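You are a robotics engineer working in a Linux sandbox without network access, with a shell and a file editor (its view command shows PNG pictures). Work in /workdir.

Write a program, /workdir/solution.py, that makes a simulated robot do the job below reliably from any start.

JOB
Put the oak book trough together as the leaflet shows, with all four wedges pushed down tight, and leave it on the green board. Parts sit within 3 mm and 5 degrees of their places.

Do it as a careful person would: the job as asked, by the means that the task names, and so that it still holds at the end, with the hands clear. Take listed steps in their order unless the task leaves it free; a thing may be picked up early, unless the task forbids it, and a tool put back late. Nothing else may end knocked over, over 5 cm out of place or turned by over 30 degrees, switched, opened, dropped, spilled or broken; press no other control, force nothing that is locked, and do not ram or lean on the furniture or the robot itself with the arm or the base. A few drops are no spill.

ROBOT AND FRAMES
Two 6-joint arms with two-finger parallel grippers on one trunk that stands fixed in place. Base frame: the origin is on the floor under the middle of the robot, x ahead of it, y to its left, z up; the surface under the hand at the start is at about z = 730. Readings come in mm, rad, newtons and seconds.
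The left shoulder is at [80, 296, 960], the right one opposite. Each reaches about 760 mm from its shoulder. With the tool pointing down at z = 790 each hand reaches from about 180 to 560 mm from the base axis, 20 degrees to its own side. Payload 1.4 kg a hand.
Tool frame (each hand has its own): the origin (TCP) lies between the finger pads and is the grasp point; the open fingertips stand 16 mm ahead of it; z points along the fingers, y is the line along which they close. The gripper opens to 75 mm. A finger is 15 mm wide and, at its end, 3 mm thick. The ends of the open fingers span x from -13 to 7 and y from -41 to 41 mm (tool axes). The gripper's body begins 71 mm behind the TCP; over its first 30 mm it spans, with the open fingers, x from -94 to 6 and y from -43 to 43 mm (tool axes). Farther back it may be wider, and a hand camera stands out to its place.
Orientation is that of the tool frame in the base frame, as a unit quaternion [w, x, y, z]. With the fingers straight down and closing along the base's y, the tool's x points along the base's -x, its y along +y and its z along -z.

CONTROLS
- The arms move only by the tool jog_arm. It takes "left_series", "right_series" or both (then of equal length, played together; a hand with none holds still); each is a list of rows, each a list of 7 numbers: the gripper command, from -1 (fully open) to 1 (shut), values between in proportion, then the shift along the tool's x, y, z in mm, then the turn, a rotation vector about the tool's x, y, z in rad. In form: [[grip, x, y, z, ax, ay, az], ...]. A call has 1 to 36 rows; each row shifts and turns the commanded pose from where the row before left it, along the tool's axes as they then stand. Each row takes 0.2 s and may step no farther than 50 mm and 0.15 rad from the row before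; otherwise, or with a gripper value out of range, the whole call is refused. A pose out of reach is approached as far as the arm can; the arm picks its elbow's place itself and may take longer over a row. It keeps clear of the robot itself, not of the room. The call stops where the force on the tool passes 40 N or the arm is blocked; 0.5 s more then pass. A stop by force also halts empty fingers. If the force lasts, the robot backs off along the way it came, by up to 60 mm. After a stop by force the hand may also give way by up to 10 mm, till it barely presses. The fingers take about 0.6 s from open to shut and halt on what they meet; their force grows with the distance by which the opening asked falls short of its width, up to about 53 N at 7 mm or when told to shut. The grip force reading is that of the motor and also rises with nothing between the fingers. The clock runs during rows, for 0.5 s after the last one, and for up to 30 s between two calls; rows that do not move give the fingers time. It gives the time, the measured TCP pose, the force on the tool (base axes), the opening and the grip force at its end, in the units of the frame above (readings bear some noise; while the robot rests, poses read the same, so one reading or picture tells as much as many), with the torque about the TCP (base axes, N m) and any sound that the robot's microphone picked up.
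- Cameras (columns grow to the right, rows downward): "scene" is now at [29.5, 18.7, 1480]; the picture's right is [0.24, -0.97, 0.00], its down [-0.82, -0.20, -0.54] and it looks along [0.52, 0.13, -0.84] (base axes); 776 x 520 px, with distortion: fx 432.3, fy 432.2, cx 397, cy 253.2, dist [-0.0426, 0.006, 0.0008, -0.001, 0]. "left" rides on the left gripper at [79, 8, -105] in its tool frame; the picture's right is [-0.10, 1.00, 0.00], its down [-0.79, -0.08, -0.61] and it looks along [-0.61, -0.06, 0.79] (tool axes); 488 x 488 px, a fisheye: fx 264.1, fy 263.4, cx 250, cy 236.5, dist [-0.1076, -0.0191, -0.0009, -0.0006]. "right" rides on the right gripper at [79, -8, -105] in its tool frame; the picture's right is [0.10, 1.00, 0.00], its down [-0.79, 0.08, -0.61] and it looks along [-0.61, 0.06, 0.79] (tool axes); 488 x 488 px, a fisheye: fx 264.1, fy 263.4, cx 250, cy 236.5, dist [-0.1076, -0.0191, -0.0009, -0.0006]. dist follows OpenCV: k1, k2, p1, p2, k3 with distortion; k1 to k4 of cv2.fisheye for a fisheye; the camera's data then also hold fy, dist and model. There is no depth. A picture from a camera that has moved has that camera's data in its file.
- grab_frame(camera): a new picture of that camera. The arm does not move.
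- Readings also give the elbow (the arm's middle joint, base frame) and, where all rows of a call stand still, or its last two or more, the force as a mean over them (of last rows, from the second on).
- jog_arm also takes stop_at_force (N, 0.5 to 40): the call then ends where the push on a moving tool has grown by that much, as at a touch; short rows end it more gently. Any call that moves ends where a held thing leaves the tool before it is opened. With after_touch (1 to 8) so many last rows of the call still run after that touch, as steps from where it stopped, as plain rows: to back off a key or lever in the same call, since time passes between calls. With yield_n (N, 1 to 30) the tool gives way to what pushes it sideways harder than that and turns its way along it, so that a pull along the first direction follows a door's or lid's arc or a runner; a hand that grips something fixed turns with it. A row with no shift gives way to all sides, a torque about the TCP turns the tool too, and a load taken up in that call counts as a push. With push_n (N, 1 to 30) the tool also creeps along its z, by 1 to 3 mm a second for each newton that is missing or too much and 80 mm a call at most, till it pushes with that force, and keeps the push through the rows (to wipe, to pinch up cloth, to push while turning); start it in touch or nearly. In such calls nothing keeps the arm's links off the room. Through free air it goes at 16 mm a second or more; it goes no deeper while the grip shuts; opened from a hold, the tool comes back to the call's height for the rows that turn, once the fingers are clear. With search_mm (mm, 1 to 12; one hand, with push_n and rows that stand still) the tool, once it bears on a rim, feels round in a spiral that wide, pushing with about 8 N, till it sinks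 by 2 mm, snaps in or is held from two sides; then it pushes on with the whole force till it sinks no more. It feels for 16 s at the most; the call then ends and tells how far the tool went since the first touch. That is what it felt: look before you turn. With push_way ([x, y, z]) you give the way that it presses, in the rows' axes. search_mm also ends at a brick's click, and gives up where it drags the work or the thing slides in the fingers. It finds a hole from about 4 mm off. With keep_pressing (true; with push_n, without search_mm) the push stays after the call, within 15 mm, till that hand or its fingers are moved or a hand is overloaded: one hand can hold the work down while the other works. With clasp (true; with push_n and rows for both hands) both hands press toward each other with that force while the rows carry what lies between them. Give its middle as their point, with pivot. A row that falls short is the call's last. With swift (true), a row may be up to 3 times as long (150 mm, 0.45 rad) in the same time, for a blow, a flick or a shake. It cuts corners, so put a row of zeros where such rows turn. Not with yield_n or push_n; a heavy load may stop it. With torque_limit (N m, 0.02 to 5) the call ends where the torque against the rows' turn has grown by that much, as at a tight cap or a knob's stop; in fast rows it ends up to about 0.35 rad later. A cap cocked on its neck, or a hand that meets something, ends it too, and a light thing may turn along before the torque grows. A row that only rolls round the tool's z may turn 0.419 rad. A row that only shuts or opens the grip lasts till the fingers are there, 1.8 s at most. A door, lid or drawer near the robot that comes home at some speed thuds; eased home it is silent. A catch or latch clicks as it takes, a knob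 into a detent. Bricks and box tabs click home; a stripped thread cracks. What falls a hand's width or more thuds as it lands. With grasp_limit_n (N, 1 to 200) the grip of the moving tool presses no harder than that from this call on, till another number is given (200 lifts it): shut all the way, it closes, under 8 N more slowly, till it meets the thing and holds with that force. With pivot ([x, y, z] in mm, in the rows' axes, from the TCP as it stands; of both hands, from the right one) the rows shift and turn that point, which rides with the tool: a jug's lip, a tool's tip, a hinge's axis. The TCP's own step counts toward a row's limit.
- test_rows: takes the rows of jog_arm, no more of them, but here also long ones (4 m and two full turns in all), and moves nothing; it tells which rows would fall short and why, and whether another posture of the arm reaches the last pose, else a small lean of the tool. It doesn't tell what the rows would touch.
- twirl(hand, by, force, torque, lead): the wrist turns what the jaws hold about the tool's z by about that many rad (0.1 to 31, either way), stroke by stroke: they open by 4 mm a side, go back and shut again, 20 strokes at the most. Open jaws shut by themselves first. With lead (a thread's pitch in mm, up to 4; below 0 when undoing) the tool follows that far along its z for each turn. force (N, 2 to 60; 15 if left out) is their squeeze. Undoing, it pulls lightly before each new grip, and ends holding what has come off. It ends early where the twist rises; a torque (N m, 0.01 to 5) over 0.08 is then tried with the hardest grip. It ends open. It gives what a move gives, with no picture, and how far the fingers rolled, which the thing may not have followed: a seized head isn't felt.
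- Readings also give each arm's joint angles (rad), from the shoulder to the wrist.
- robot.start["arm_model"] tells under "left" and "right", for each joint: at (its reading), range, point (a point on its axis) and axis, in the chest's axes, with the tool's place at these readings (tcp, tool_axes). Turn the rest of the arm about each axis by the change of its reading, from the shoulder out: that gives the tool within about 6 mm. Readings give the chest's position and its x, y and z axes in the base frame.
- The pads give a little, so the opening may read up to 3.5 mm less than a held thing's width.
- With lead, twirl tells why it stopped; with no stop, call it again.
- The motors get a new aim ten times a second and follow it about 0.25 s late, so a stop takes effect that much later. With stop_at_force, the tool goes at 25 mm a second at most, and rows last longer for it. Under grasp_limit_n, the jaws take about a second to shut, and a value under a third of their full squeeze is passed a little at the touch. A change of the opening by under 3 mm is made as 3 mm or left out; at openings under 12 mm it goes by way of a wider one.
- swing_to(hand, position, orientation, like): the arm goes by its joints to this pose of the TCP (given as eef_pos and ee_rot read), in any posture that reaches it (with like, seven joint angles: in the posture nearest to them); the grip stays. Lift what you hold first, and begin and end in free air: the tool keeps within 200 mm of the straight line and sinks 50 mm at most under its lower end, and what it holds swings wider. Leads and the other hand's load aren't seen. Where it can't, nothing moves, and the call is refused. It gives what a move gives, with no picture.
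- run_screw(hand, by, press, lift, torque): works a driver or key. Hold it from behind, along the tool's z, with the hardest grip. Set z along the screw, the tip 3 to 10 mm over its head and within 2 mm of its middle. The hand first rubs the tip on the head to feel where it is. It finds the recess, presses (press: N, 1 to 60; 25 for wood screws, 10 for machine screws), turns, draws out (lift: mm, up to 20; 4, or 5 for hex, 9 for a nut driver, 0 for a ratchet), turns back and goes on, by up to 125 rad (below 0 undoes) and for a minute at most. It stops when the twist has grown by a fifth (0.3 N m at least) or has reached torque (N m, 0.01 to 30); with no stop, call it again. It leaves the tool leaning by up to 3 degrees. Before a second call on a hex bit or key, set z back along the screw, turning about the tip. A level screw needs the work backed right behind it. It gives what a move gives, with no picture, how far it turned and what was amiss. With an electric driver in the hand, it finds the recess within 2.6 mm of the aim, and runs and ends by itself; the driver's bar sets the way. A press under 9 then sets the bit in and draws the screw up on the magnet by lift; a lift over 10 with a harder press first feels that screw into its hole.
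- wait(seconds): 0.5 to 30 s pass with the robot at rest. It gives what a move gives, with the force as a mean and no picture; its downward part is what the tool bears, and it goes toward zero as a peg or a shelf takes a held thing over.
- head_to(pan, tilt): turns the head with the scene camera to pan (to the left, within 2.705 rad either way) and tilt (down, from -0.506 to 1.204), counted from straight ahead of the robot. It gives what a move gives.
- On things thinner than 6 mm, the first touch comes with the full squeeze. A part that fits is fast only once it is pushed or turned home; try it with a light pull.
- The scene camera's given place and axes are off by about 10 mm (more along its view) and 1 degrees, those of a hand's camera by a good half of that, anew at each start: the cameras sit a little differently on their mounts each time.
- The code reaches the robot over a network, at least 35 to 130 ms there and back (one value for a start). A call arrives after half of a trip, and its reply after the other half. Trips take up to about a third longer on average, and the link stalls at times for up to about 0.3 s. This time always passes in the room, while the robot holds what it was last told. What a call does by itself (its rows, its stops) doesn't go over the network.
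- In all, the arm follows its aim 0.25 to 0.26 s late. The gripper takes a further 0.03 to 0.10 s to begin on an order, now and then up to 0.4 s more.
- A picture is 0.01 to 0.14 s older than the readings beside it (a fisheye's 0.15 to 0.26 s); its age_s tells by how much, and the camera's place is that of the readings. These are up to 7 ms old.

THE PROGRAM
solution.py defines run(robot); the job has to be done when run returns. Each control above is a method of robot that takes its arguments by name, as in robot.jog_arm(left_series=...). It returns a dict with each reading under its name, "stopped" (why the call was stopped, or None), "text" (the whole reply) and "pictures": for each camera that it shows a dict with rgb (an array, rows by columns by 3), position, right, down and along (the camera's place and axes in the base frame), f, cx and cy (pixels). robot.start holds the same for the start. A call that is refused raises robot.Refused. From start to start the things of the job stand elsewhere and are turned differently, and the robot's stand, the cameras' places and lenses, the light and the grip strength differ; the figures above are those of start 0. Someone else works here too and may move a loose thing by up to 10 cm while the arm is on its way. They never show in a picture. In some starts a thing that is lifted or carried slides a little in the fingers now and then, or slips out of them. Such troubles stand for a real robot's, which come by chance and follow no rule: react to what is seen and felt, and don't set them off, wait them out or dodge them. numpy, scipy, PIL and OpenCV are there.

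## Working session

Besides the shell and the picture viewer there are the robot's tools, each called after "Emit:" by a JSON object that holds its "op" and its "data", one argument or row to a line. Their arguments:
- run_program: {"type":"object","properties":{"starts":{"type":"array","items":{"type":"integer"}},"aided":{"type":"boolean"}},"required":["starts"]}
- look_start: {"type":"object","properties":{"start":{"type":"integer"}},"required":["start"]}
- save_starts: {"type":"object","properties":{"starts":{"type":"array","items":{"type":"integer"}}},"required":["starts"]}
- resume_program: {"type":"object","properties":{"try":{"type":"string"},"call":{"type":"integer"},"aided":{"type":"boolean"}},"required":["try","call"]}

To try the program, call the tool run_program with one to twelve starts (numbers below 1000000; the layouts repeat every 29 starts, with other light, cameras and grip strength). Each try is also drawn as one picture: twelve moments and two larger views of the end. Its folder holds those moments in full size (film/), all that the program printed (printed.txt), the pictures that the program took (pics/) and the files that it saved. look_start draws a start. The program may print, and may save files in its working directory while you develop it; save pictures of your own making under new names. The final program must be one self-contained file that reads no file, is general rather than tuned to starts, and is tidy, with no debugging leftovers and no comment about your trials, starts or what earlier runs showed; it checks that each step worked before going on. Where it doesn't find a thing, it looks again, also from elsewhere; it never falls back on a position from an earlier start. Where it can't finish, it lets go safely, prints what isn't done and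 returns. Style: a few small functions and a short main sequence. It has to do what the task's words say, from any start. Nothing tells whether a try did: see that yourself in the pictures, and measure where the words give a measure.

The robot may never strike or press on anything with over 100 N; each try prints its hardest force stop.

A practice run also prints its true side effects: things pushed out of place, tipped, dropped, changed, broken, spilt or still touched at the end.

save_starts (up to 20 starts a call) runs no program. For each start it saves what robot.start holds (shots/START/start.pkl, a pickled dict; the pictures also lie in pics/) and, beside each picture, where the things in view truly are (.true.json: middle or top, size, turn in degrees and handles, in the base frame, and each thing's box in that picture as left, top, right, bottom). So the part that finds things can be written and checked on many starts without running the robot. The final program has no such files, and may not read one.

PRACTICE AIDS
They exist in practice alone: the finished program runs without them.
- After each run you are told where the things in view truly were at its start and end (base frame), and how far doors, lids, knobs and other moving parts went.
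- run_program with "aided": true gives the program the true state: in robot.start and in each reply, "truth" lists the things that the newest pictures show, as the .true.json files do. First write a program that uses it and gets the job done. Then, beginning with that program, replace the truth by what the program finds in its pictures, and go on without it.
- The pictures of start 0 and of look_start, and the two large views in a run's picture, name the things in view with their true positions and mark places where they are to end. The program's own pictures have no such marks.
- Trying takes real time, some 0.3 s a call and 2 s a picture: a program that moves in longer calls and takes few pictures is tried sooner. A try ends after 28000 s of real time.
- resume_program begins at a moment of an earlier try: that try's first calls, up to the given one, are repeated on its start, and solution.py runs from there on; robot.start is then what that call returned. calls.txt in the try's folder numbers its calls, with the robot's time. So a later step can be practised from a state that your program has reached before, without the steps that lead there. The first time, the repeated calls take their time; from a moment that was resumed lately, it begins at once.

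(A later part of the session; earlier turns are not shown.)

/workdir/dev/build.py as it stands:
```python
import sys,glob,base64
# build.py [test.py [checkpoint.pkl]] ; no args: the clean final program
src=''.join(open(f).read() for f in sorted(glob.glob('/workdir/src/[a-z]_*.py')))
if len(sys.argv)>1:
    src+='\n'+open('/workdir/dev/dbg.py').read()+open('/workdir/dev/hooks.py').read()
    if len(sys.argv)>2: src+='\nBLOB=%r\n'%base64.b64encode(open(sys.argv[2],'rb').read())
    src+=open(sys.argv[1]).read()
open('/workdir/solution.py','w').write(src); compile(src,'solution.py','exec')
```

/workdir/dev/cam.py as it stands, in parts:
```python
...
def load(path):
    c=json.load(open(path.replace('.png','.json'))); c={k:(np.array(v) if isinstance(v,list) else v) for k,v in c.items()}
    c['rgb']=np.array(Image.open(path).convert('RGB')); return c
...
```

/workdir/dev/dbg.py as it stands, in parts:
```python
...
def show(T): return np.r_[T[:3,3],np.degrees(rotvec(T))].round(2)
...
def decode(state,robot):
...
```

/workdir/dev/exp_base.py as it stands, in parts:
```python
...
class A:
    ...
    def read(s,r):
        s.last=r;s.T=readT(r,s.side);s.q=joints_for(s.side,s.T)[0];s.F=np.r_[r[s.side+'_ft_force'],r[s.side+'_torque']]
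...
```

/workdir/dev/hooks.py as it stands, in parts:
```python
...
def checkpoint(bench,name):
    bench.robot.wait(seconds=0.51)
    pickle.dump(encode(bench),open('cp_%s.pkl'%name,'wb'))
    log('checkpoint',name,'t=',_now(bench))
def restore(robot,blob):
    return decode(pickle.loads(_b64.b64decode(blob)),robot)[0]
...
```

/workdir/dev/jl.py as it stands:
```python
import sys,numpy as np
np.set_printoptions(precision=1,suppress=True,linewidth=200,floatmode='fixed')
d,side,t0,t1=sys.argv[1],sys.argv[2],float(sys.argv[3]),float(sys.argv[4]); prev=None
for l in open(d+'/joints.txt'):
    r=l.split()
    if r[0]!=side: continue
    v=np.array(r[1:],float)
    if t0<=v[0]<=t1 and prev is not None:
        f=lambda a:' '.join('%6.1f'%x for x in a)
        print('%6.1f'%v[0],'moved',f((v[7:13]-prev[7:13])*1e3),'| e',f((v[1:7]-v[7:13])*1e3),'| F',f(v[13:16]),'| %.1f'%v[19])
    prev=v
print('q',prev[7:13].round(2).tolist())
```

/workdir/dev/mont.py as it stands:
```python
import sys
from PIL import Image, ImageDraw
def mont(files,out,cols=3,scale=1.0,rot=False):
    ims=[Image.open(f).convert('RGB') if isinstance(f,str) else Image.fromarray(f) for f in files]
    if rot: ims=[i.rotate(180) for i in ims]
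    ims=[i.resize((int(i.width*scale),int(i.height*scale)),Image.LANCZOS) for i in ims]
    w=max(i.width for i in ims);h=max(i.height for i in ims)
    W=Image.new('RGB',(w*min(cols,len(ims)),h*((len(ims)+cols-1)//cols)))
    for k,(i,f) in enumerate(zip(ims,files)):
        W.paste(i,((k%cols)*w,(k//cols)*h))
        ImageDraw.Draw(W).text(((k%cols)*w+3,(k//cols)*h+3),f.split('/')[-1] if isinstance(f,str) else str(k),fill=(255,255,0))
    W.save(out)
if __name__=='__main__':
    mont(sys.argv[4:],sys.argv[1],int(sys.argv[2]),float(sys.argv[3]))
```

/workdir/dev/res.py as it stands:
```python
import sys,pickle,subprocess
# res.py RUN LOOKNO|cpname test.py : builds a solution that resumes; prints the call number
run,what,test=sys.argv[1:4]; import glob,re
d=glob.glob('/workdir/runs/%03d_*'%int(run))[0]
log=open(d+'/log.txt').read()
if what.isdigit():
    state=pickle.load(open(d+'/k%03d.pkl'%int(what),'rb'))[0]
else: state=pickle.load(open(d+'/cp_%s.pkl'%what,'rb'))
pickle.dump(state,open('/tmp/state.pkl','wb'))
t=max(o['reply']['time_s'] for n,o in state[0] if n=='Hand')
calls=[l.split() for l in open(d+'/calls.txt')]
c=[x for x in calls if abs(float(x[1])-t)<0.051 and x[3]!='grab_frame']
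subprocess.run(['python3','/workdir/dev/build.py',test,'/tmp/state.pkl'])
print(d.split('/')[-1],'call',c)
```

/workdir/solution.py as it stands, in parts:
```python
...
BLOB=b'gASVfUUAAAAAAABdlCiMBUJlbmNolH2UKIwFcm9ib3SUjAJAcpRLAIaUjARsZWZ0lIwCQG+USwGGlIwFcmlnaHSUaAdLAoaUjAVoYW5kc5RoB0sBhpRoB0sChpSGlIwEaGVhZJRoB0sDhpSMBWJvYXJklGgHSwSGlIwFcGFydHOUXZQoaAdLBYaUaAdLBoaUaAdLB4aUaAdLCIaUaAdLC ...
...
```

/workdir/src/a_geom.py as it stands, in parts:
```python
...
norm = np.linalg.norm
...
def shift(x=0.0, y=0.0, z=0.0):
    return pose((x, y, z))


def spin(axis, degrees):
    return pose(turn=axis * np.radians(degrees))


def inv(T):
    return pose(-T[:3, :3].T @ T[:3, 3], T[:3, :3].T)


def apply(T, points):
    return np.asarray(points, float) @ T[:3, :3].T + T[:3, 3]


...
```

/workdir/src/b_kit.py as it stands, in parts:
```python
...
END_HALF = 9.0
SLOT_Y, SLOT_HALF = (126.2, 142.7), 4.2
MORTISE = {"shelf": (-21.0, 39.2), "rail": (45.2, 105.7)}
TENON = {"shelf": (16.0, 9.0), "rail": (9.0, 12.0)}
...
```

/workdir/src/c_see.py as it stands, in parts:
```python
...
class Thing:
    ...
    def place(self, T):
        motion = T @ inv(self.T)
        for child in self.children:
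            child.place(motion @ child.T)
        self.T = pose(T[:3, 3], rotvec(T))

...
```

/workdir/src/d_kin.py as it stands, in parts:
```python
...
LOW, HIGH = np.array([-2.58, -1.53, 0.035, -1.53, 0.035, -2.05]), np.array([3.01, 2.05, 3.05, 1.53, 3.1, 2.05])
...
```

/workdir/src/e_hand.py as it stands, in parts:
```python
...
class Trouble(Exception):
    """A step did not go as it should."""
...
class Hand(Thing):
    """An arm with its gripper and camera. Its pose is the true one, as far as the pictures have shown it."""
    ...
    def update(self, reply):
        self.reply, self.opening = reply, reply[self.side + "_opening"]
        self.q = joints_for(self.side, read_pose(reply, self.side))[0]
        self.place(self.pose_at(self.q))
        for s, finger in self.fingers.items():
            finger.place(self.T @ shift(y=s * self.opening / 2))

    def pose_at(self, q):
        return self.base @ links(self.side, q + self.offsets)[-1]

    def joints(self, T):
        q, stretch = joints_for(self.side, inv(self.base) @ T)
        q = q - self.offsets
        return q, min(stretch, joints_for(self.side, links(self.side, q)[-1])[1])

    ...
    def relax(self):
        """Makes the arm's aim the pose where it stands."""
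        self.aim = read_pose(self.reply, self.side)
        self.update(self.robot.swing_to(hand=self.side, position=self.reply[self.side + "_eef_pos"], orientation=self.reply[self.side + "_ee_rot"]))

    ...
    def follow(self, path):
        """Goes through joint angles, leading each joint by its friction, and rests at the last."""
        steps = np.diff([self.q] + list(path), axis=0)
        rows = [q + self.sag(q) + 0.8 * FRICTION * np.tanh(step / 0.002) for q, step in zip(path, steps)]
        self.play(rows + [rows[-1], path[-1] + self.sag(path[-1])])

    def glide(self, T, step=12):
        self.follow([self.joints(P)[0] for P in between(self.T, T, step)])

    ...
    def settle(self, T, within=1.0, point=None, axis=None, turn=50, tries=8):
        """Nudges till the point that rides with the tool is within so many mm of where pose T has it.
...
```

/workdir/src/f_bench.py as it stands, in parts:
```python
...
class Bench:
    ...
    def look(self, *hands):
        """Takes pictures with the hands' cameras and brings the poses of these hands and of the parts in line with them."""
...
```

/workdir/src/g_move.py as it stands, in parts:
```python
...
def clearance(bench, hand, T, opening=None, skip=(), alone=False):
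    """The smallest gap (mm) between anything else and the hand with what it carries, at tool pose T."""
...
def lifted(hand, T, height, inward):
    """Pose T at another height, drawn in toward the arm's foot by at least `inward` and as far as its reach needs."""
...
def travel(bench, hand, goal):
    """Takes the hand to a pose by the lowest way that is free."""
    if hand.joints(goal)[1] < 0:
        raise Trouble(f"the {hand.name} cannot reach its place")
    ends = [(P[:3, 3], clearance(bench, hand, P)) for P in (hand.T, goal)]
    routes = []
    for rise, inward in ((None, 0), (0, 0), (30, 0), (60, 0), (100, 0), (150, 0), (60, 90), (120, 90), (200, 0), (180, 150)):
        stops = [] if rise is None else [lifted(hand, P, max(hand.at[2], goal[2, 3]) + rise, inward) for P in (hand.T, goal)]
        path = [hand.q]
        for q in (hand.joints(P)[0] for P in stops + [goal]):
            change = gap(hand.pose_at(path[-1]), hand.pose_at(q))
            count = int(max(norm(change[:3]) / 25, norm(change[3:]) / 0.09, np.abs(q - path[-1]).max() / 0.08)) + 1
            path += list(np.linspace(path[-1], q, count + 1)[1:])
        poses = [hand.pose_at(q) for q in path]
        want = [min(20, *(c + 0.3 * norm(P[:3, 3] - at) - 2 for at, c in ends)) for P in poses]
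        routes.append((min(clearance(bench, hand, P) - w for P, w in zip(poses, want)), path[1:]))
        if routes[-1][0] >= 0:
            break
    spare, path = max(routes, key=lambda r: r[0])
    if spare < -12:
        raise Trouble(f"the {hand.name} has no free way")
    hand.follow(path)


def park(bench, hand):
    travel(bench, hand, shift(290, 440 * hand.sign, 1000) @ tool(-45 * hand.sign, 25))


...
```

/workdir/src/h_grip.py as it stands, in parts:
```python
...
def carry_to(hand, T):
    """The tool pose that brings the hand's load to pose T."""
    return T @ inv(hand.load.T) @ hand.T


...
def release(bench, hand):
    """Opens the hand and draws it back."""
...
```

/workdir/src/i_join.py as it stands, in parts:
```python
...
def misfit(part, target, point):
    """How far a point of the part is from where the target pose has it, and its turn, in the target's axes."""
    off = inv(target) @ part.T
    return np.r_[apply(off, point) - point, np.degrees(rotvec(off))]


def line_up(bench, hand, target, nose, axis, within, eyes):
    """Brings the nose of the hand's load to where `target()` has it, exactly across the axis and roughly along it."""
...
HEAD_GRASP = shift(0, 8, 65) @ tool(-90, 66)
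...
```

```bash
cd /workdir; cat runs/022_start4/log.txt; python3 dev/jl.py runs/022_start4 left 0 400 | head -50
```

```text
park right hand
  look 0 t=234 (1.2s) 0.79 l[  5.7 -27.3   0.2  -1.2   0.2   1.2] s0.73/48 r0.30/73 e0.94/257 w0.82/17
    misfit [  7.06 -32.72  21.41  -1.22  -0.2    0.88]
  look 1 t=239 (0.9s) 0.81 l[ -0.4 -22.1   3.3  -1.2   0.1   0.1] s0.67/48 r0.22/64 e0.96/257 w0.71/17
    misfit [  3.5  -31.33  15.5   -1.98  -0.48   0.25]
  look 2 t=249 (1.2s) 0.70 l[ -2.9 -20.    0.5  -1.4   1.5   0.5] s0.85/79 r0.16/89 e0.05/20 e0.86/311 b0.15/13 w0.85/20
    misfit [-18.   -29.53  -1.25   3.72   4.53   7.33]
  look 3 t=261 (2.1s) 0.61 l[ 0.7  3.5 -6.8  5.5  5.6 -5. ] s0.75/145 r0.16/120 e0.12/65 e0.81/293 b0.00/17 w0.89/37
    misfit [-17.43 -28.46  -1.46  28.66   8.16  19.02]
  look 4 t=283 (1.5s) 0.70 l[ -1.5 -13.3  -5.7   6.1   0.8  -3.4] s0.99/159 r0.19/143 e0.13/47 e0.86/282 b0.06/18 w0.93/58
    misfit [-11.14 -34.56  -9.78  38.31   5.07  29.59]
  look 5 t=306 (1.6s) 0.72 l[ -5.1 -12.    1.1   1.5   5.6  -0.6] s0.97/211 r0.11/127 e0.84/121 w0.56/89
    misfit [-23.49 -24.87 -14.77  69.93   8.78  30.94]
  look 6 t=337 (2.1s) 0.19 l[-2.9 -2.3 -4.1 -3.2 -1.8 -1.2] s0.06/66 r0.38/60 e0.03/203 w0.56/41
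    misfit [-28.12  44.83 -53.72  82.25  25.07  26.7 ]
 238.6 moved  -61.9   53.1  -62.3  171.0   18.5 -186.6 | e  -10.1    0.9   12.7   -2.6   27.7    0.4 | F    1.1   -1.5    0.8 | 6.8
 241.5 moved  -27.3   28.2  -25.4   59.0   12.5  -61.2 | e  -35.6   28.8  -20.5   57.4   47.5  -71.8 | F   -5.3   -4.8    1.0 | 6.8
 242.5 moved    6.5   -2.0   13.0  -18.8   18.8   78.2 | e  -30.0    4.3  -10.5   18.5   55.7  -61.4 | F    6.4    1.8    1.9 | 6.8
 243.4 moved   -1.6  -24.9   21.2  -37.9   29.3   15.5 | e  -26.8   17.8  -18.7   28.4   37.3  -51.2 | F    0.0   -1.1    1.9 | 6.8
 244.4 moved    2.5    0.5   16.3  -11.3    8.8   18.3 | e  -23.7    4.6  -13.7   14.0   40.3  -53.7 | F    2.1    1.3    0.9 | 6.8
 245.4 moved    2.1   -7.7    0.9  -15.0   18.8   13.2 | e  -23.6   -0.3    1.6    6.8   26.9  -58.0 | F    3.8    2.9    2.1 | 6.8
 246.4 moved    3.2   -6.8    8.9  -17.2   14.2   18.7 | e  -20.7    1.7   -6.4   14.5   23.2  -55.3 | F    4.0    2.7    0.8 | 6.8
 247.4 moved    0.6   -4.6    3.6   -8.2   10.2   11.5 | e  -16.7   -2.3   -1.0    6.1   21.5  -49.4 | F    3.1    2.0    1.8 | 6.8
 248.4 moved    2.9  -11.6   17.4  -25.3    6.7   15.3 | e  -16.8    4.1  -14.8   23.4   19.6  -54.5 | F    3.3    1.9    1.3 | 6.8
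 249.4 moved    2.3   -6.5    8.0  -13.3    6.2   11.8 | e  -16.2   -0.9   -5.3   12.4   18.9  -49.7 | F    0.0    0.8    0.7 | 6.8
 252.9 moved  -26.1   93.2 -136.7  189.2  -18.7 -173.7 | e  -68.6  118.0 -187.5  273.1    3.1 -301.3 | F   -8.3   -5.0    0.3 | 6.8
 254.0 moved   29.4 -100.1  128.1 -208.4   68.1  195.9 | e  -63.1   72.5 -125.6  196.6    0.7 -252.5 | F    3.2    2.0    3.2 | 6.8
 255.2 moved   32.3  -74.1   87.9 -149.3   61.2  161.5 | e  -65.0   57.2  -85.2  146.7   -4.7 -233.4 | F    5.3    2.6    6.2 | 6.8
 256.2 moved   34.4  -52.5   63.3 -107.9   61.1  120.7 | e  -70.9   47.6  -60.3  115.1   -7.2 -220.9 | F    3.2    1.8    6.0 | 6.8
 257.2 moved   30.0  -34.5   41.4  -77.8   56.7   95.0 | e  -72.8   39.5  -38.1   86.5   -1.8 -206.8 | F    3.1    2.3    9.1 | 6.8
 258.3 moved   28.5  -19.4   20.6  -45.8   55.8   65.1 | e  -76.2   29.4  -17.2   63.1   -1.6 -198.3 | F    1.4    0.8    9.0 | 6.8
 259.3 moved   27.7  -11.0    8.8  -24.8   55.7   44.7 | e  -79.0   20.9   -5.3   51.8   -1.2 -190.0 | F    2.0    0.9    9.1 | 6.8
 260.3 moved   24.4   -2.0    0.7  -10.9   45.6   19.6 | e  -79.0   16.9    2.8   41.0    6.8 -177.2 | F    0.4   -0.8   10.9 | 6.8
 261.3 moved   25.8    0.3   -3.0   -2.0   45.0    9.6 | e  -83.5   16.2    6.5   36.0    8.4 -169.9 | F   -3.5   -2.3    8.9 | 6.8
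 271.3 moved -175.5  140.9 -113.0  236.1 -421.9 -395.2 | e -133.5  248.5 -357.2  544.2  -69.9 -610.7 | F   -8.1   -4.7    3.3 | 6.8
 274.5 moved  -67.0  120.8 -154.7  248.7  -80.4 -277.6 | e  -66.5  127.7 -202.5  295.5   10.5 -333.1 | F   -3.4   -2.5    1.1 | 6.8
 275.7 moved   25.9 -104.4  132.8 -214.7   67.2  205.1 | e  -60.2   79.8 -130.5  206.2   -2.7 -262.8 | F    2.2    3.5    3.8 | 6.8
 276.6 moved   34.3  -86.4  116.7 -190.1   62.6  173.4 | e  -65.3   71.3 -114.0  191.8  -14.8 -247.0 | F    2.7    3.4    5.3 | 6.8
 277.6 moved   37.4  -59.3   75.7 -133.3   75.8  136.9 | e  -73.3   50.6  -72.8  146.2  -27.6 -223.0 | F    1.3    2.0    5.3 | 6.8
 278.6 moved   40.0  -35.8   44.9  -83.5   82.1   96.0 | e  -80.8   33.4  -41.7  106.5  -36.1 -198.1 | F    3.4    1.5    6.3 | 6.8
 279.7 moved   41.4  -19.1   29.8  -64.8   82.2   69.3 | e  -87.1   19.7  -26.5   95.0  -39.0 -187.7 | F    3.3    0.6    6.1 | 6.8
 280.6 moved   37.0   -6.9    5.9  -22.1   77.8   43.1 | e  -88.0    6.9   -2.5   62.5  -35.6 -169.1 | F    2.6   -0.6    5.6 | 6.8
 281.6 moved   35.1  -16.5   26.7  -35.2   70.9   16.3 | e  -88.8   10.3  -12.3   70.9  -33.6 -164.7 | F   -2.3   -0.8    5.6 | 6.8
 282.6 moved   36.2    0.4    0.0   -1.9   75.0    5.2 | e  -92.4   -4.0   11.4   37.2  -41.3 -157.5 | F   -5.4   -1.2    5.1 | 6.8
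 292.0 moved -182.7  134.3 -165.7  272.2 -427.0 -317.7 | e -214.2  550.0 -884.8 1130.2 -208.5 -1007.8 | F   -7.3   -4.6    1.0 | 6.8
 297.2 moved -124.6  237.2 -362.0  495.6 -185.8 -449.5 | e  -89.6  312.8 -522.7  634.5  -22.7 -558.3 | F   -8.2   -5.5    0.7 | 6.8
 298.4 moved   68.2 -194.8  287.1 -437.2  125.5  367.9 | e  -97.8  161.2 -284.8  440.1  -79.3 -414.6 | F    0.7    1.2    0.3 | 6.8
 299.6 moved   68.6 -109.2  177.4 -229.1  164.9  256.6 | e -106.3   86.2 -174.6  261.2 -125.3 -322.9 | F    2.5    2.4    2.6 | 6.8
 300.7 moved   78.7  -62.1   97.5 -147.4  171.2  102.1 | e -122.7   35.8  -94.6  162.8 -148.9 -265.7 | F    0.2    0.4    1.6 | 6.8
 301.9 moved   82.0  -14.0   35.5  -63.3  174.7   50.7 | e -132.3   -1.5  -32.3   83.5 -161.9 -235.3 | F    0.6    0.6    3.1 | 6.8
 303.1 moved   62.6   19.9    1.2  -15.7  173.8    2.4 | e -121.1  -28.8    2.0   33.2 -168.7 -210.5 | F   -4.2    1.2    3.6 | 6.8
 304.2 moved   60.9   45.4  -27.2   11.1  140.6   -8.8 | e -120.4  -49.4   30.3   -5.3 -160.7 -209.0 | F   -6.9    0.8    4.0 | 6.8
 305.2 moved   44.5   59.4  -59.9   48.6  116.1   -8.6 | e -115.5  -63.1   62.9  -49.6 -145.7 -213.5 | F   -6.3    0.5    6.5 | 6.8
 306.3 moved   32.5   56.5  -86.1   97.6   79.1    0.1 | e -114.5  -54.8   88.9 -104.9 -117.9 -223.9 | F   -9.1   -0.8   11.3 | 6.8
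 315.9 moved -132.5  -18.1  -21.7   53.2 -347.4 -121.4 | e -442.2  688.9 -1201.5 1458.5 -734.9 -1374.7 | F    2.1   -2.5    6.2 | 6.8
 323.9 moved -226.1   86.8 -174.1  282.4 -493.8 -401.6 | e -216.1  602.1 -1027.4 1176.1 -241.0 -973.1 | F   -7.9   -3.4    0.6 | 6.8
 327.8 moved  -92.0  184.2 -326.6  329.2 -148.1 -243.4 | e -124.0  417.9 -700.9  846.9  -93.0 -729.7 | F   -9.8   -4.5    2.2 | 6.8
 329.2 moved  113.6 -159.1  224.3 -393.4  236.0  417.8 | e -141.9  117.2 -222.0  405.7 -219.8 -471.7 | F    0.4   -0.1    1.9 | 6.8
 330.6 moved  105.6  -17.4   83.3 -138.6  279.2  252.7 | e -145.7  -11.7  -63.8  181.8 -277.4 -339.6 | F   -6.1    0.0    0.2 | 6.8
 331.8 moved   85.0   53.1  -65.0   13.1  242.6   90.8 | e -136.0  -94.2   76.3   20.6 -262.1 -284.4 | F   -9.1    0.5    4.5 | 6.8
 332.9 moved   68.4  108.5 -172.7  161.5  185.7   48.2 | e -129.1 -138.2  192.1 -131.5 -227.0 -279.0 | F   -8.2   -1.8    9.0 | 6.8
 334.1 moved   29.5  160.7 -268.6  225.3  137.4    4.5 | e -110.8 -171.0  290.3 -220.3 -193.9 -286.0 | F   -8.8   -3.2   12.7 | 6.8
 335.3 moved   11.5  245.4 -428.3  343.7   41.5   21.9 | e -105.6 -240.1  456.7 -357.0 -126.8 -305.7 | F   -8.2   -5.9   15.5 | 6.8
 336.1 moved  -28.5  137.2 -215.1  129.7   66.3  -12.2 | e  -80.8 -133.2  225.0 -168.3 -156.3 -320.4 | F   -0.9   -3.7   12.2 | 6.8
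 337.0 moved  -46.8  104.5  -83.1  -73.0   11.4  -39.6 | e  -44.3 -115.1   56.9   22.0 -151.8 -283.9 | F    4.3   -1.2    0.1 | 6.8
```

View /workdir/runs/022_start4/film.png

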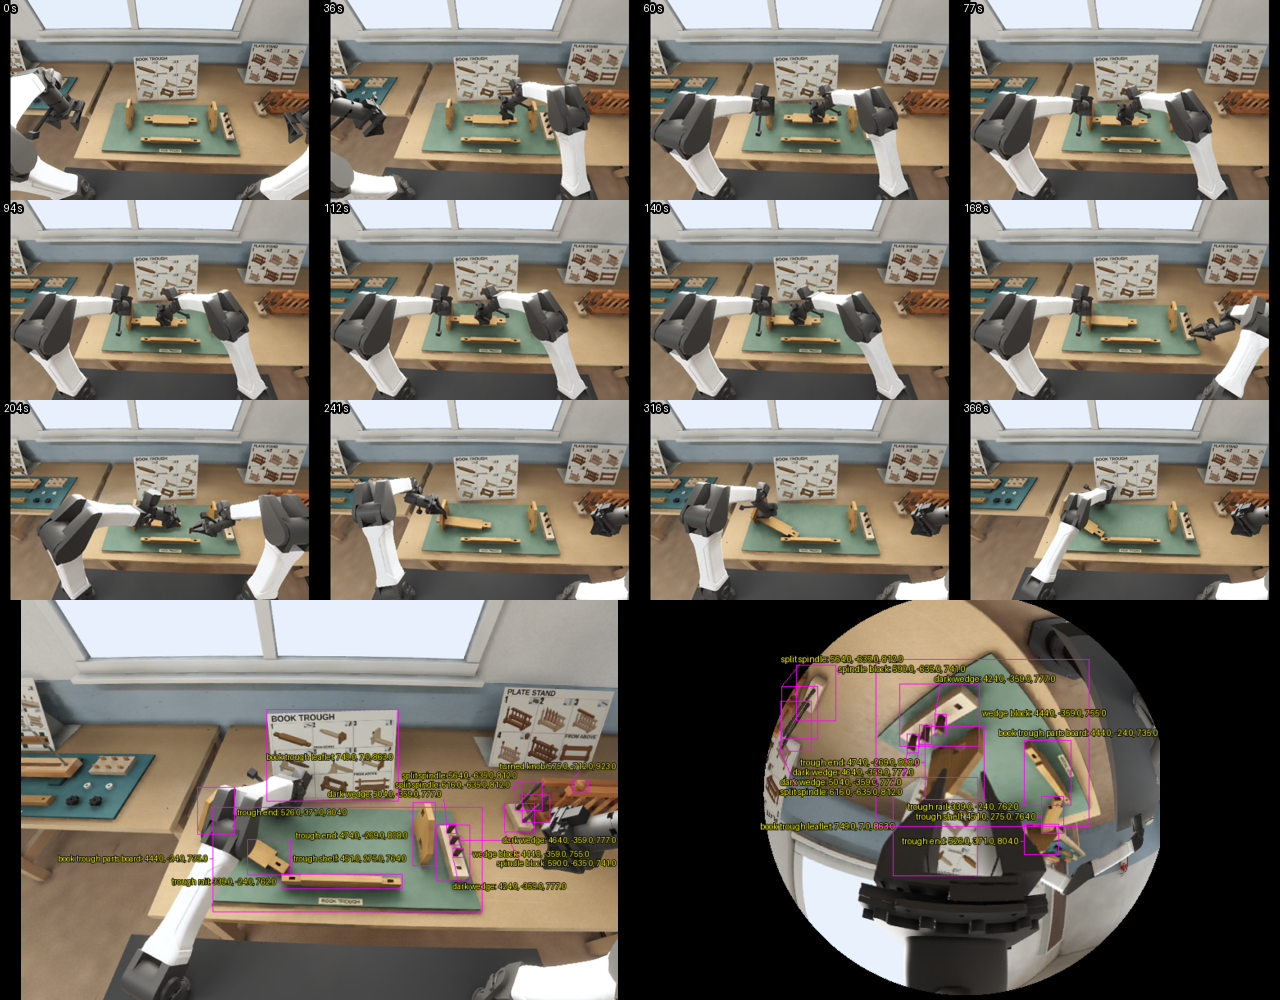

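```bash
cd /workdir; ls runs/022_start4 | head -30; ls runs/021_start4/v*; grep "  look" runs/021_start4/log.txt | tail -14; python3 dev/mont.py /tmp/m.png 2 0.75 runs/022_start4/v000_left.jpg runs/022_start4/v001_left.jpg
```

```text
calls.txt
film
film.png
joints.txt
k000.pkl
k001.pkl
k002.pkl
k003.pkl
k004.pkl
k005.pkl
k006.pkl
log.txt
pics
printed.txt
solution.py
v000_left.jpg
v001_left.jpg
v002_left.jpg
v003_left.jpg
v004_left.jpg
v005_left.jpg
v006_left.jpg
runs/021_start4/v000_left.jpg
runs/021_start4/v000_right.jpg
runs/021_start4/v000_scene.jpg
runs/021_start4/v001_right.jpg
runs/021_start4/v002_right.jpg
runs/021_start4/v003_right.jpg
runs/021_start4/v004_right.jpg
runs/021_start4/v005_left.jpg
runs/021_start4/v006_left.jpg
runs/021_start4/v007_left.jpg
runs/021_start4/v008_left.jpg
runs/021_start4/v009_left.jpg
runs/021_start4/v010_left.jpg
runs/021_start4/v011_left.jpg
runs/021_start4/v011_right.jpg
runs/021_start4/v012_left.jpg
runs/021_start4/v012_right.jpg
runs/021_start4/v013_left.jpg
runs/021_start4/v013_right.jpg
runs/021_start4/v014_left.jpg
runs/021_start4/v014_right.jpg
runs/021_start4/v015_left.jpg
runs/021_start4/v015_right.jpg
runs/021_start4/v016_left.jpg
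runs/021_start4/v016_right.jpg
runs/021_start4/v017_left.jpg
runs/021_start4/v017_right.jpg
runs/021_start4/v018_left.jpg
runs/021_start4/v018_right.jpg
runs/021_start4/v019_left.jpg
runs/021_start4/v019_right.jpg
runs/021_start4/v020_left.jpg
runs/021_start4/v020_right.jpg
runs/021_start4/v021_left.jpg
runs/021_start4/v021_right.jpg
runs/021_start4/v022_left.jpg
runs/021_start4/v022_right.jpg
runs/021_start4/v023_left.jpg
runs/021_start4/v023_right.jpg
runs/021_start4/v024_left.jpg
runs/021_start4/v024_right.jpg
runs/021_start4/v025_left.jpg
runs/021_start4/v025_right.jpg
runs/021_start4/v026_left.jpg
runs/021_start4/v026_right.jpg
runs/021_start4/v027_left.jpg
runs/021_start4/v027_right.jpg
runs/021_start4/v028_left.jpg
runs/021_start4/v028_right.jpg
runs/021_start4/v029_left.jpg
runs/021_start4/v029_right.jpg
runs/021_start4/v030_left.jpg
runs/021_start4/v030_right.jpg
runs/021_start4/v031_left.jpg
runs/021_start4/v031_right.jpg
runs/021_start4/v032_left.jpg
runs/021_start4/v032_right.jpg
runs/021_start4/v033_left.jpg
runs/021_start4/v033_right.jpg
runs/021_start4/v034_left.jpg
runs/021_start4/v034_right.jpg
runs/021_start4/v035_right.jpg
runs/021_start4/v036_right.jpg
runs/021_start4/v037_right.jpg
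runs/021_start4/v038_right.jpg
runs/021_start4/v039_right.jpg
runs/021_start4/v040_left.jpg
runs/021_start4/v041_left.jpg
runs/021_start4/v042_left.jpg
runs/021_start4/v043_left.jpg
runs/021_start4/v044_right.jpg
runs/021_start4/v045_left.jpg
runs/021_start4/v046_left.jpg
runs/021_start4/v047_left.jpg
runs/021_start4/v048_right.jpg
  look 35 t=148 (0.4s) 0.94 r[ 0.2  0.4  0.9 -0.  -0.3 -0.1] s1.00/233 r0.77/128 e0.99/97
  look 36 t=162 (0.3s) 0.96 r[ 6.4  0.6 -1.9  0.4 -0.2  0.2] s0.94/36 r1.00/61 e0.93/182 b0.99/136 w0.87/30 w1.00/27 w1.00/26 w0.79/29
  look 37 t=166 (0.6s) 0.96 r[ 0.3  0.2 -0.3  0.  -0.  -0. ] s1.00/31 r0.98/63 e0.95/174 b0.99/144 w0.82/33 w1.00/31 w0.94/33 w0.93/29
  look 38 t=171 (0.3s) 0.95 r[ 0.1 -0.   0.4 -0.1 -0.1  0.2] s0.96/24 r0.98/64 e0.98/169 b0.91/164 w0.93/28 w0.97/34 w0.87/39 w0.94/32
  look 39 t=175 (0.3s) 0.94 r[-0.2 -0.1 -0.  -0.1 -0.1 -0.2] s0.96/50 r1.00/82 e0.90/206 b0.99/125 w0.89/28 w1.00/23 w1.00/27 w0.74/27
  look 40 t=179 (0.2s) 0.99 l[ 1.4 -1.8  0.6 -2.7  0.5 -0.5] s1.00/223 e0.99/175
  look 41 t=182 (0.2s) 0.99 l[ 0.3  0.   0.9 -0.3 -0.3  0.1] s0.99/219 e0.99/174
  look 42 t=185 (0.2s) 0.99 l[-0.  -0.  -0.1 -0.1  0.1 -0.1] s0.98/223 e0.99/176
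  look 43 t=190 (0.2s) 0.96 l[ 1.3 -1.8  1.1 -0.   0.4 -0. ] s1.00/227 e1.00/23 e0.89/184
  look 44 t=196 (0.8s) 0.88 r[ 1.3 -0.2  0.   0.2  0.4  0.1] s0.96/170 r0.96/178 e0.96/52 e0.89/55 b0.32/37 w0.48/25 w0.00/24 w1.00/20 w0.93/14
  look 45 t=204 (0.3s) 0.97 l[ 4.7  1.1 -1.4 -0.3 -1.3  0.7] s0.95/22 r0.98/91 e0.95/168 b1.00/16 w0.95/65
  look 46 t=207 (0.2s) 0.95 l[ 0.1  0.9 -0.4 -0.2 -0.1 -0.1] r0.97/95 e0.92/181 b0.96/24 w0.95/85
  look 47 t=213 (0.2s) 0.95 l[-0.1  0.  -0.3  0.1  0.  -0.2] r0.98/98 e0.92/196 b0.90/30 w0.96/103
  look 48 t=219 (0.6s) 0.91 r[-0.1  1.9 -1.5  0.2  0.4 -0.1] s0.91/111 r0.87/76 e0.81/69 e1.00/21 w0.74/31
```

View /tmp/m.png

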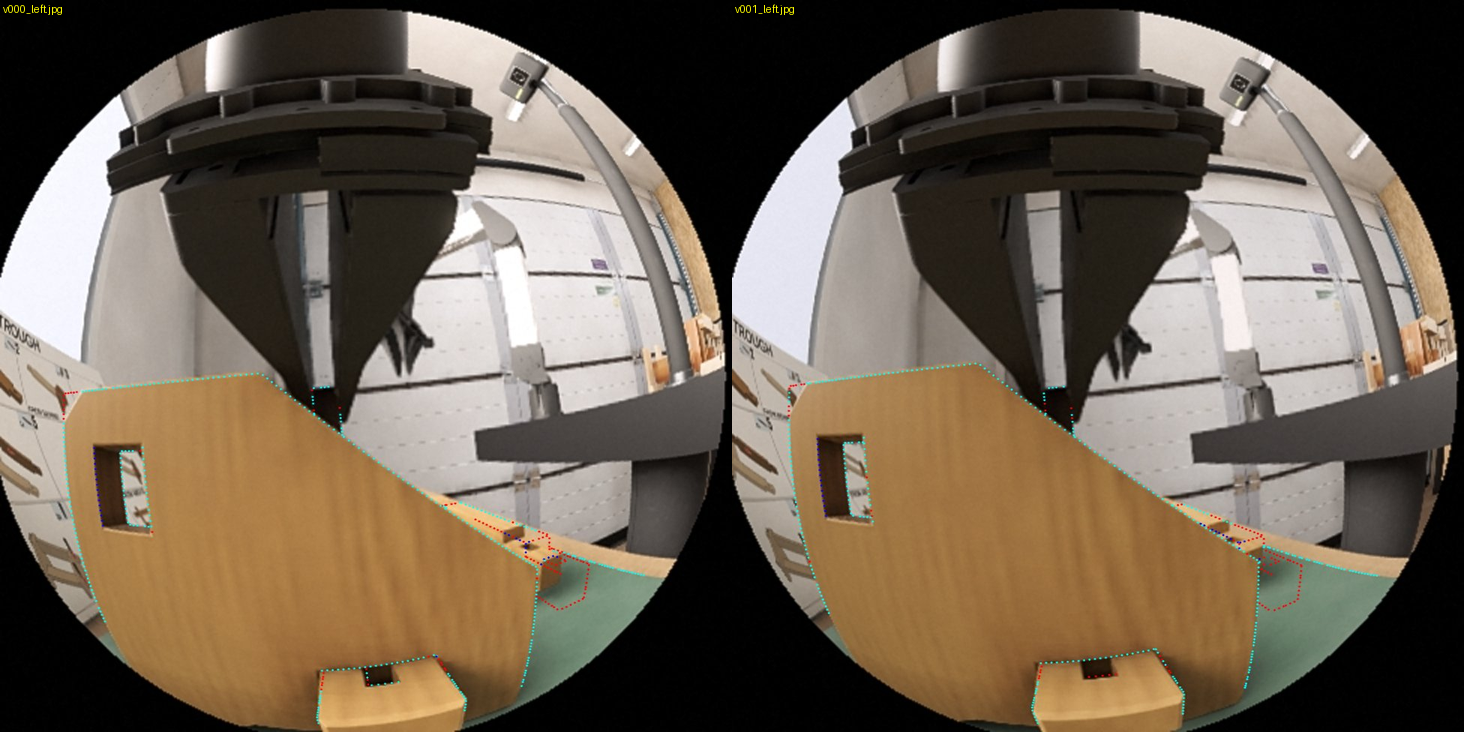

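```bash
cd /workdir; cat > /tmp/o.py <<'EOF'
exec(open('/workdir/dev/lib.py').read())
b,_=decode(pickle.load(open('runs/021_start4/cp_handed.pkl','rb')),None); L,R=b.hands
def slot_of(kind, side):
    return shift(0, side * 135.35, TENON[kind][1]) @ spin(X, -3.2 * side) @ shift(z=-45)
w=L.load; print(w.parent.name, show(w.T), show(inv(w.T)@L.T), show(HEAD_GRASP))
def fol(self,path):
    for q in path:
        P=self.pose_at(q); W=P@inv(self.T)@w.T
        print(show(P)[:3], 'tip in end', show(inv(b.ends[0].T)@W)[:3], '%.1f'%clearance(b,self,P))
Hand.follow=fol
R.place(shift(0,-300,200)@R.T)
travel(b,L,carry_to(L,b.shelf.T@slot_of('shelf',1)@shift(z=65)))
EOF
python3 /tmp/o.py
```

```text
left hand [ 363.67 -127.94  811.91   -1.27   -0.19    0.53] [  0.75   7.68  64.7   86.92  86.35 -55.18] [  0.     8.    65.    86.56  86.56 -56.21]
[ 367.43 -121.73  896.54] tip in end [-112.66 -318.43  107.63] 47.9
[ 369.69 -123.71  917.26] tip in end [-110.63 -319.23  128.46] 68.6
[ 370.87 -124.74  938.51] tip in end [-109.67 -319.03  149.74] 89.9
[ 370.93 -124.79  960.16] tip in end [-109.83 -317.83  171.36] 111.5
[ 369.84 -123.83  982.11] tip in end [-111.13 -315.58  193.2 ] 125.3
[ 367.58 -121.85 1004.24] tip in end [-113.58 -312.3   215.16] 128.0
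[ 364.13 -118.83 1026.43] tip in end [-117.22 -307.95  237.1 ] 135.3
[ 379.23 -101.18 1012.15] tip in end [-100.94 -288.93  221.55] 141.3
[392.9  -82.84 998.53] tip in end [ -86.33 -269.38  206.73] 123.8
[405.14 -63.96 985.61] tip in end [ -73.36 -249.46  192.66] 107.3
[415.95 -44.71 973.4 ] tip in end [ -61.99 -229.36  179.33] 91.9
[425.39 -25.2  961.89] tip in end [ -52.16 -209.22  166.72] 77.5
[433.48  -5.58 951.1 ] tip in end [ -43.81 -189.18  154.85] 64.2
[440.29  14.04 941.02] tip in end [ -36.85 -169.36  143.7 ] 51.9
[445.89  33.56 931.67] tip in end [ -31.2  -149.88  133.28] 40.5
[450.35  52.87 923.04] tip in end [ -26.75 -130.82  123.59] 30.2
[453.76  71.91 915.13] tip in end [ -23.4  -112.26  114.61] 20.7
[456.21  90.61 907.93] tip in end [-21.04 -94.27 106.37] 12.2
[457.8  108.91 901.44] tip in end [-19.54 -76.88  98.84] 17.5
[458.62 126.79 895.63] tip in end [-18.79 -60.11  92.03] 29.4
[458.78 144.21 890.51] tip in end [-18.65 -43.99  85.94] 17.4
[458.37 161.17 886.05] tip in end [-19.02 -28.48  80.56] 11.5
[457.49 177.69 882.24] tip in end [-19.76 -13.57  75.88] -1.0
[456.22 193.78 879.04] tip in end [-20.77   0.78  71.88] -8.6
[454.66 209.46 876.43] tip in end [-21.93  14.65  68.54] -1.3
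[454.66 209.46 876.43] tip in end [-21.93  14.65  68.54] -1.3
```

```bash
cd /workdir; ls -l --time-style=full-iso runs/022_start4 | awk '{print $7,$9}' | sort | head -30; ls -l --time-style=full-iso runs/021_start4 | awk '{print $7,$9}' | sort | sed -n '1,5p;$p'; for d in runs/0*; do echo $d $(stat -c %y $d/solution.py | cut -c12-19) $(stat -c %y $d/film.png| cut -c12-19) $(tail -1 $d/calls.txt); done; cat runs/022_start4/printed.txt | head -5; ps aux | head -20
```

```text
 
00:00:00.000000000 calls.txt
00:00:00.000000000 film.png
20:20:04.298217619 solution.py
20:29:29.538325831 k000.pkl
20:29:29.575120884 v000_left.jpg
20:29:41.503284001 k001.pkl
20:29:41.530253431 v001_left.jpg
20:30:13.392413679 k002.pkl
20:30:13.425198808 v002_left.jpg
20:30:47.153342417 k003.pkl
20:30:47.195124595 v003_left.jpg
20:31:45.279208791 k004.pkl
20:31:45.315127374 v004_left.jpg
20:32:42.327689500 k005.pkl
20:32:42.367130101 v005_left.jpg
20:34:04.226585098 pics
20:34:06.363134117 k006.pkl
20:34:06.395134118 log.txt
20:34:06.395134118 v006_left.jpg
20:35:21.727137719 joints.txt
20:35:21.731137720 printed.txt
20:36:11.023140076 film
 
00:00:00.000000000 calls.txt
00:00:00.000000000 film.png
20:04:37.486204504 solution.py
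20:04:37.837563627 printed.txt
20:16:50.003084572 film
runs/003_start4 17:31:34 00:00:00 43 40.4 s grab_frame
runs/004_start21 17:35:52 00:00:00 90 79.3 s wait
runs/004_start4 17:35:50 00:00:00 90 79.7 s wait
runs/005_start4 17:38:25 00:00:00 65 80.6 s grab_frame
runs/006_start4 17:49:31 00:00:00 47 46.5 s grab_frame
runs/007_start4 18:11:03 00:00:00 2 5.6 s jog_arm
runs/007_start8 18:11:01 00:00:00 2 5.0 s jog_arm
runs/008_start8 18:12:05 00:00:00 223 325.9 s swing_to
runs/009_start4 18:25:02 00:00:00 113 79.2 s grab_frame
runs/010_start4 18:29:43 00:00:00 210 230.8 s jog_arm
runs/010_start8 18:29:44 00:00:00 222 246.5 s jog_arm
runs/011_start4 18:53:47 00:00:00 10 35.9 s grab_frame
runs/012_start4 18:57:29 00:00:00 117 132.9 s wait
runs/013_start4 19:12:08 00:00:00 62 55.3 s jog_arm
runs/014_start4 19:14:57 00:00:00 62 101.6 s jog_arm
runs/015_start4 19:18:49 00:00:00 47 98.3 s jog_arm
runs/016_start4 19:23:28 00:00:00 20 50.6 s swing_to
runs/017_start4 19:28:33 00:00:00 145 154.7 s jog_arm
runs/018_start4 19:38:16 00:00:00 91 136.9 s jog_arm
runs/019_start4 19:45:03 00:00:00 99 114.1 s grab_frame
runs/020_start4 19:50:02 00:00:00 284 333.9 s jog_arm
runs/021_start4 20:04:37 00:00:00 184 220.4 s wait
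runs/022_start4 20:20:04 00:00:00 250 365.5 s swing_to
Traceback (most recent call last):
USER       PID %CPU %MEM    VSZ   RSS TTY      STAT START   TIME COMMAND
root         1  0.2  0.3  65296 13156 ?        S<Ll 17:21   0:33 /process_api --firecracker-init --addr 0.0.0.0:2024 --max-ws-buffer-size 32768 --block-local-connections --log-vsock-port 5002 --control-vsock-port 5001 --listen-vsock-port 2024 --tcp-readiness-only --auth-required
root         2  0.0  0.0      0     0 ?        S    17:21   0:00 [kthreadd]
root         3  0.0  0.0      0     0 ?        S    17:21   0:00 [pool_workqueue_release]
root         4  0.0  0.0      0     0 ?        I<   17:21   0:00 [kworker/R-rcu_gp]
root         5  0.0  0.0      0     0 ?        I<   17:21   0:00 [kworker/R-sync_wq]
root         6  0.0  0.0      0     0 ?        I<   17:21   0:00 [kworker/R-kvfree_rcu_reclaim]
root         7  0.0  0.0      0     0 ?        I<   17:21   0:00 [kworker/R-slub_flushwq]
root         8  0.0  0.0      0     0 ?        I<   17:21   0:00 [kworker/R-netns]
root        10  0.0  0.0      0     0 ?        I<   17:21   0:00 [kworker/0:0H-kblockd]
root        13  0.0  0.0      0     0 ?        I<   17:21   0:00 [kworker/R-mm_percpu_wq]
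root        14  0.0  0.0      0     0 ?        S    17:21   0:00 [ksoftirqd/0]
root        15  0.0  0.0      0     0 ?        I    17:21   0:01 [rcu_preempt]
root        16  0.0  0.0      0     0 ?        S    17:21   0:00 [rcu_exp_par_gp_kthread_worker/0]
root        17  0.0  0.0      0     0 ?        S    17:21   0:00 [rcu_exp_gp_kthread_worker]
root        18  0.0  0.0      0     0 ?        S    17:21   0:00 [migration/0]
root        19  0.0  0.0      0     0 ?        I<   17:21   0:00 [kworker/R-vmap_drain]
root        20  0.0  0.0      0     0 ?        I<   17:21   0:00 [kworker/R-vmap_drain_helpers]
root        21  0.0  0.0      0     0 ?        S    17:21   0:00 [cpuhp/0]
root        22  0.0  0.0      0     0 ?        S    17:21   0:00 [cpuhp/1]
```

```bash
cd /workdir; python3 - <<'EOF'
import re
p='src/g_move.py'; s=open(p).read()
old=s[s.index("        poses = [hand.pose_at(q) for q in path]"):s.index("def park")]
new='''        poses = [hand.pose_at(q) for a, b in zip(path, path[1:]) for q in ((a + b) / 2, b)]
        gaps = np.array([clearance(bench, hand, P) for P in poses])
        want = [min(20, *(c + 0.3 * norm(P[:3, 3] - at) - 2 for at, c in ends)) for P in poses]
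        if gaps.min() > min(5, *(c for _, c in ends)) - 2:
            routes.append(((gaps - want).min(), path[1:]))
            if routes[-1][0] >= 0:
                break
    if not routes:
        raise Trouble(f"the {hand.name} has no free way")
    hand.follow(max(routes, key=lambda r: r[0])[1])


'''
s=s.replace(old,new); open(p,'w').write(s)
EOF
cat > /tmp/t4.py <<'EOF'
def mouth(bar,end,side):
    face=abs(apply(inv(bar.T)@end.T,[MORTISE[bar.name][0],side*END_HALF,MORTISE[bar.name][1]])[1])
    return bar.T@shift(0, side * (face+SLOT_Y[1])/2, TENON[bar.name][1]) @ spin(X, -3.2 * side)
def run(robot):
    b=restore(robot,BLOB); L,R=b.hands
    w=L.load; bar=b.shelf; end=b.ends[0]; O=np.zeros(3)
    log('shelf in end',show(inv(end.T)@bar.T))
    target=lambda up=0: mouth(bar,end,1) @ shift(z=up)
    travel(b,L,carry_to(L,target(20)@shift(y=30)))
    b.look(L); misfit(w,target(),O)
    L.glide(carry_to(L,target(10)@shift(y=4)),6)
    line_up(b,L,lambda:target(3),O,Z,(0.4,1.2,1.5,2,2,2),[L])
    log('shelf in end',show(inv(end.T)@bar.T))
    checkpoint(b,'lined')
    for up in (1,-1,-3,-5):
        L.settle(carry_to(L,target(up)),0.4,w.at,w.T[:3,2],turn=25,tries=3)
        log('up',up); misfit(w,target(),O)
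    b.look(L); m=misfit(w,target(),O)
    checkpoint(b,'entered')
    if m[2]>-2: return
    for up in (-25,-45,-50):
        L.glide(carry_to(L,target(up)),4); b.look(L); misfit(w,target(),O); log('shelf in end',show(inv(end.T)@bar.T),L.reply['left_ft_force'])
    checkpoint(b,'down')
    log(L.reply['text'])
    way=(-L.T[:3,:3].T@w.T[:3,2]).tolist()
    for n in (6,12,20,28):
        L.update(robot.jog_arm(left_series=[[1,0,0,0,0,0,0]]*8,push_n=n,push_way=way)); log(n,L.reply['text'])
        b.look(L); misfit(w,target(),O); log('shelf in end',show(inv(end.T)@bar.T),'end',show(end.T),'grasp',show(inv(w.T)@L.T))
    L.relax()
    release(b,L); misfit(w,target(),O)
EOF
python3 dev/res.py 21 handed /tmp/t4.py
```

```text
021_start4 call [['182', '218.7', 's', 'jog_arm']]
```

Emit:
{"op": "resume_program", "data": {
  "try": "021_start4",
  "call": 182,
  "aided": true
}}

```text
start 4: the program crashed; ended at 219 s after 0 calls; force stops 0; side effects: trough wedge00 is still touched; picture: runs/023_start4/film.png
truly, at the start (base frame, mm): green board top [444.0, -24.0, 740.0], turned -90.0 degrees; trough shelf middle [479.0, -24.0, 749.0], turned -90.0 degrees; trough rail middle [339.0, -24.0, 762.0], turned -90.0 degrees; trough end middle [475.0, 221.0, 808.0], turned -90.0 degrees; dark wedge middle [384.0, -359.0, 777.0], turned -90.0 degrees; dark wedge middle [424.0, -359.0, 777.0], turned -90.0 degrees; trough end middle [474.0, -269.0, 808.0], turned -90.0 degrees; dark wedge middle [464.0, -359.0, 777.0], turned -90.0 degrees; dark wedge middle [504.0, -359.0, 777.0], turned -90.0 degrees; wedge block middle [444.0, -359.0, 755.0], turned -90.0 degrees; split spindle middle [564.0, -635.0, 812.0], turned -90.0 degrees; turned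 knob middle [575.0, -712.0, 923.0], turned -90.0 degrees; split spindle middle [616.0, -635.0, 812.0], turned 10.0 degrees; spindle middle [575.0, -760.0, 826.0], turned -90.0 degrees; spindle block middle [590.0, -635.0, 741.0], turned -90.0 degrees; top rail middle [575.0, -830.0, 896.0], turned -90.0 degrees
truly, at the end (base frame, mm): green board top [444.0, -24.0, 740.0], turned -90.0 degrees; trough shelf middle [451.0, 76.0, 767.0], turned -91.0 degrees; trough rail middle [339.0, -24.0, 762.0], turned -90.0 degrees; trough end middle [474.0, 193.0, 809.0], turned -91.0 degrees; dark wedge middle [365.0, -125.0, 842.0], turned -89.0 degrees; trough end middle [474.0, -269.0, 808.0], turned -90.0 degrees; dark wedge middle [464.0, -359.0, 777.0], turned -90.0 degrees; dark wedge middle [504.0, -359.0, 777.0], turned -90.0 degrees; book trough parts board middle [444.0, -24.0, 735.0], turned -90.0 degrees; wedge block middle [444.0, -359.0, 755.0], turned -90.0 degrees; book trough leaflet middle [749.0, 7.0, 863.0], turned -85.0 degrees
Traceback (most recent call last):
  File "solution.py", line 1230, in run
    travel(b,L,carry_to(L,target(20)@shift(y=30)))
    ~~~~~~^^^^^^^^^^^^^^^^^^^^^^^^^^^^^^^^^^^^^^^^
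  File "solution.py", line 841, in travel
    raise Trouble(f"the {hand.name} has no free way")
<run_path>.Trouble: the left hand has no free way
```

```bash
cd /workdir; cat runs/023_start4/log.txt | cut -c1-260
```

```text
shelf in end [ -25.77 -120.26   33.22    2.68   -0.52   -1.75]
```

```bash
cd /workdir; cat > /tmp/o.py <<'EOF'
exec(open('/workdir/dev/lib.py').read())
b,_=decode(pickle.load(open('runs/021_start4/cp_handed.pkl','rb')),None); L,R=b.hands
def mouth(bar,end,side):
    face=abs(apply(inv(bar.T)@end.T,[MORTISE[bar.name][0],side*END_HALF,MORTISE[bar.name][1]])[1])
    return bar.T@shift(0, side * (face+SLOT_Y[1])/2, TENON[bar.name][1]) @ spin(X, -3.2 * side)
w=L.load
goal=carry_to(L,mouth(b.shelf,b.ends[0],1)@shift(0,30,20))
print(show(goal),L.joints(goal),clearance(b,L,goal),clearance(b,L,L.T),L.joints(L.T))
for h in (900,940,980,1020,1060):
    P=lifted(L,goal,h,0); print(h,show(P),L.joints(P))
print(LOW,HIGH)
EOF
python3 /tmp/o.py
```

```text
[455.26 240.16 877.97  89.85  87.69 -54.23] (array([-0.18,  0.78,  1.38,  1.38,  0.46, -1.97]), np.float64(0.07299255412721584)) 18.353713072504092 7.705449614136816 (array([ 0.71,  0.57,  1.93, -0.32,  0.78, -0.4 ]), np.float64(0.741196797519828))
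900 [455.26 240.16 900.    89.85  87.69 -54.23] (array([-0.18,  0.76,  1.34,  1.46,  0.46, -1.97]), np.float64(0.0727134665807021))
940 [455.26 240.16 877.97  89.85  87.69 -54.23] (array([-0.18,  0.78,  1.38,  1.38,  0.46, -1.97]), np.float64(0.07299255412721584))
980 [455.26 240.16 877.97  89.85  87.69 -54.23] (array([-0.18,  0.78,  1.38,  1.38,  0.46, -1.97]), np.float64(0.07299255412721584))
1020 [455.26 240.16 877.97  89.85  87.69 -54.23] (array([-0.18,  0.78,  1.38,  1.38,  0.46, -1.97]), np.float64(0.07299255412721584))
1060 [455.26 240.16 877.97  89.85  87.69 -54.23] (array([-0.18,  0.78,  1.38,  1.38,  0.46, -1.97]), np.float64(0.07299255412721584))
[-2.58 -1.53  0.04 -1.53  0.04 -2.05] [3.01 2.05 3.05 1.53 3.1  2.05]
```

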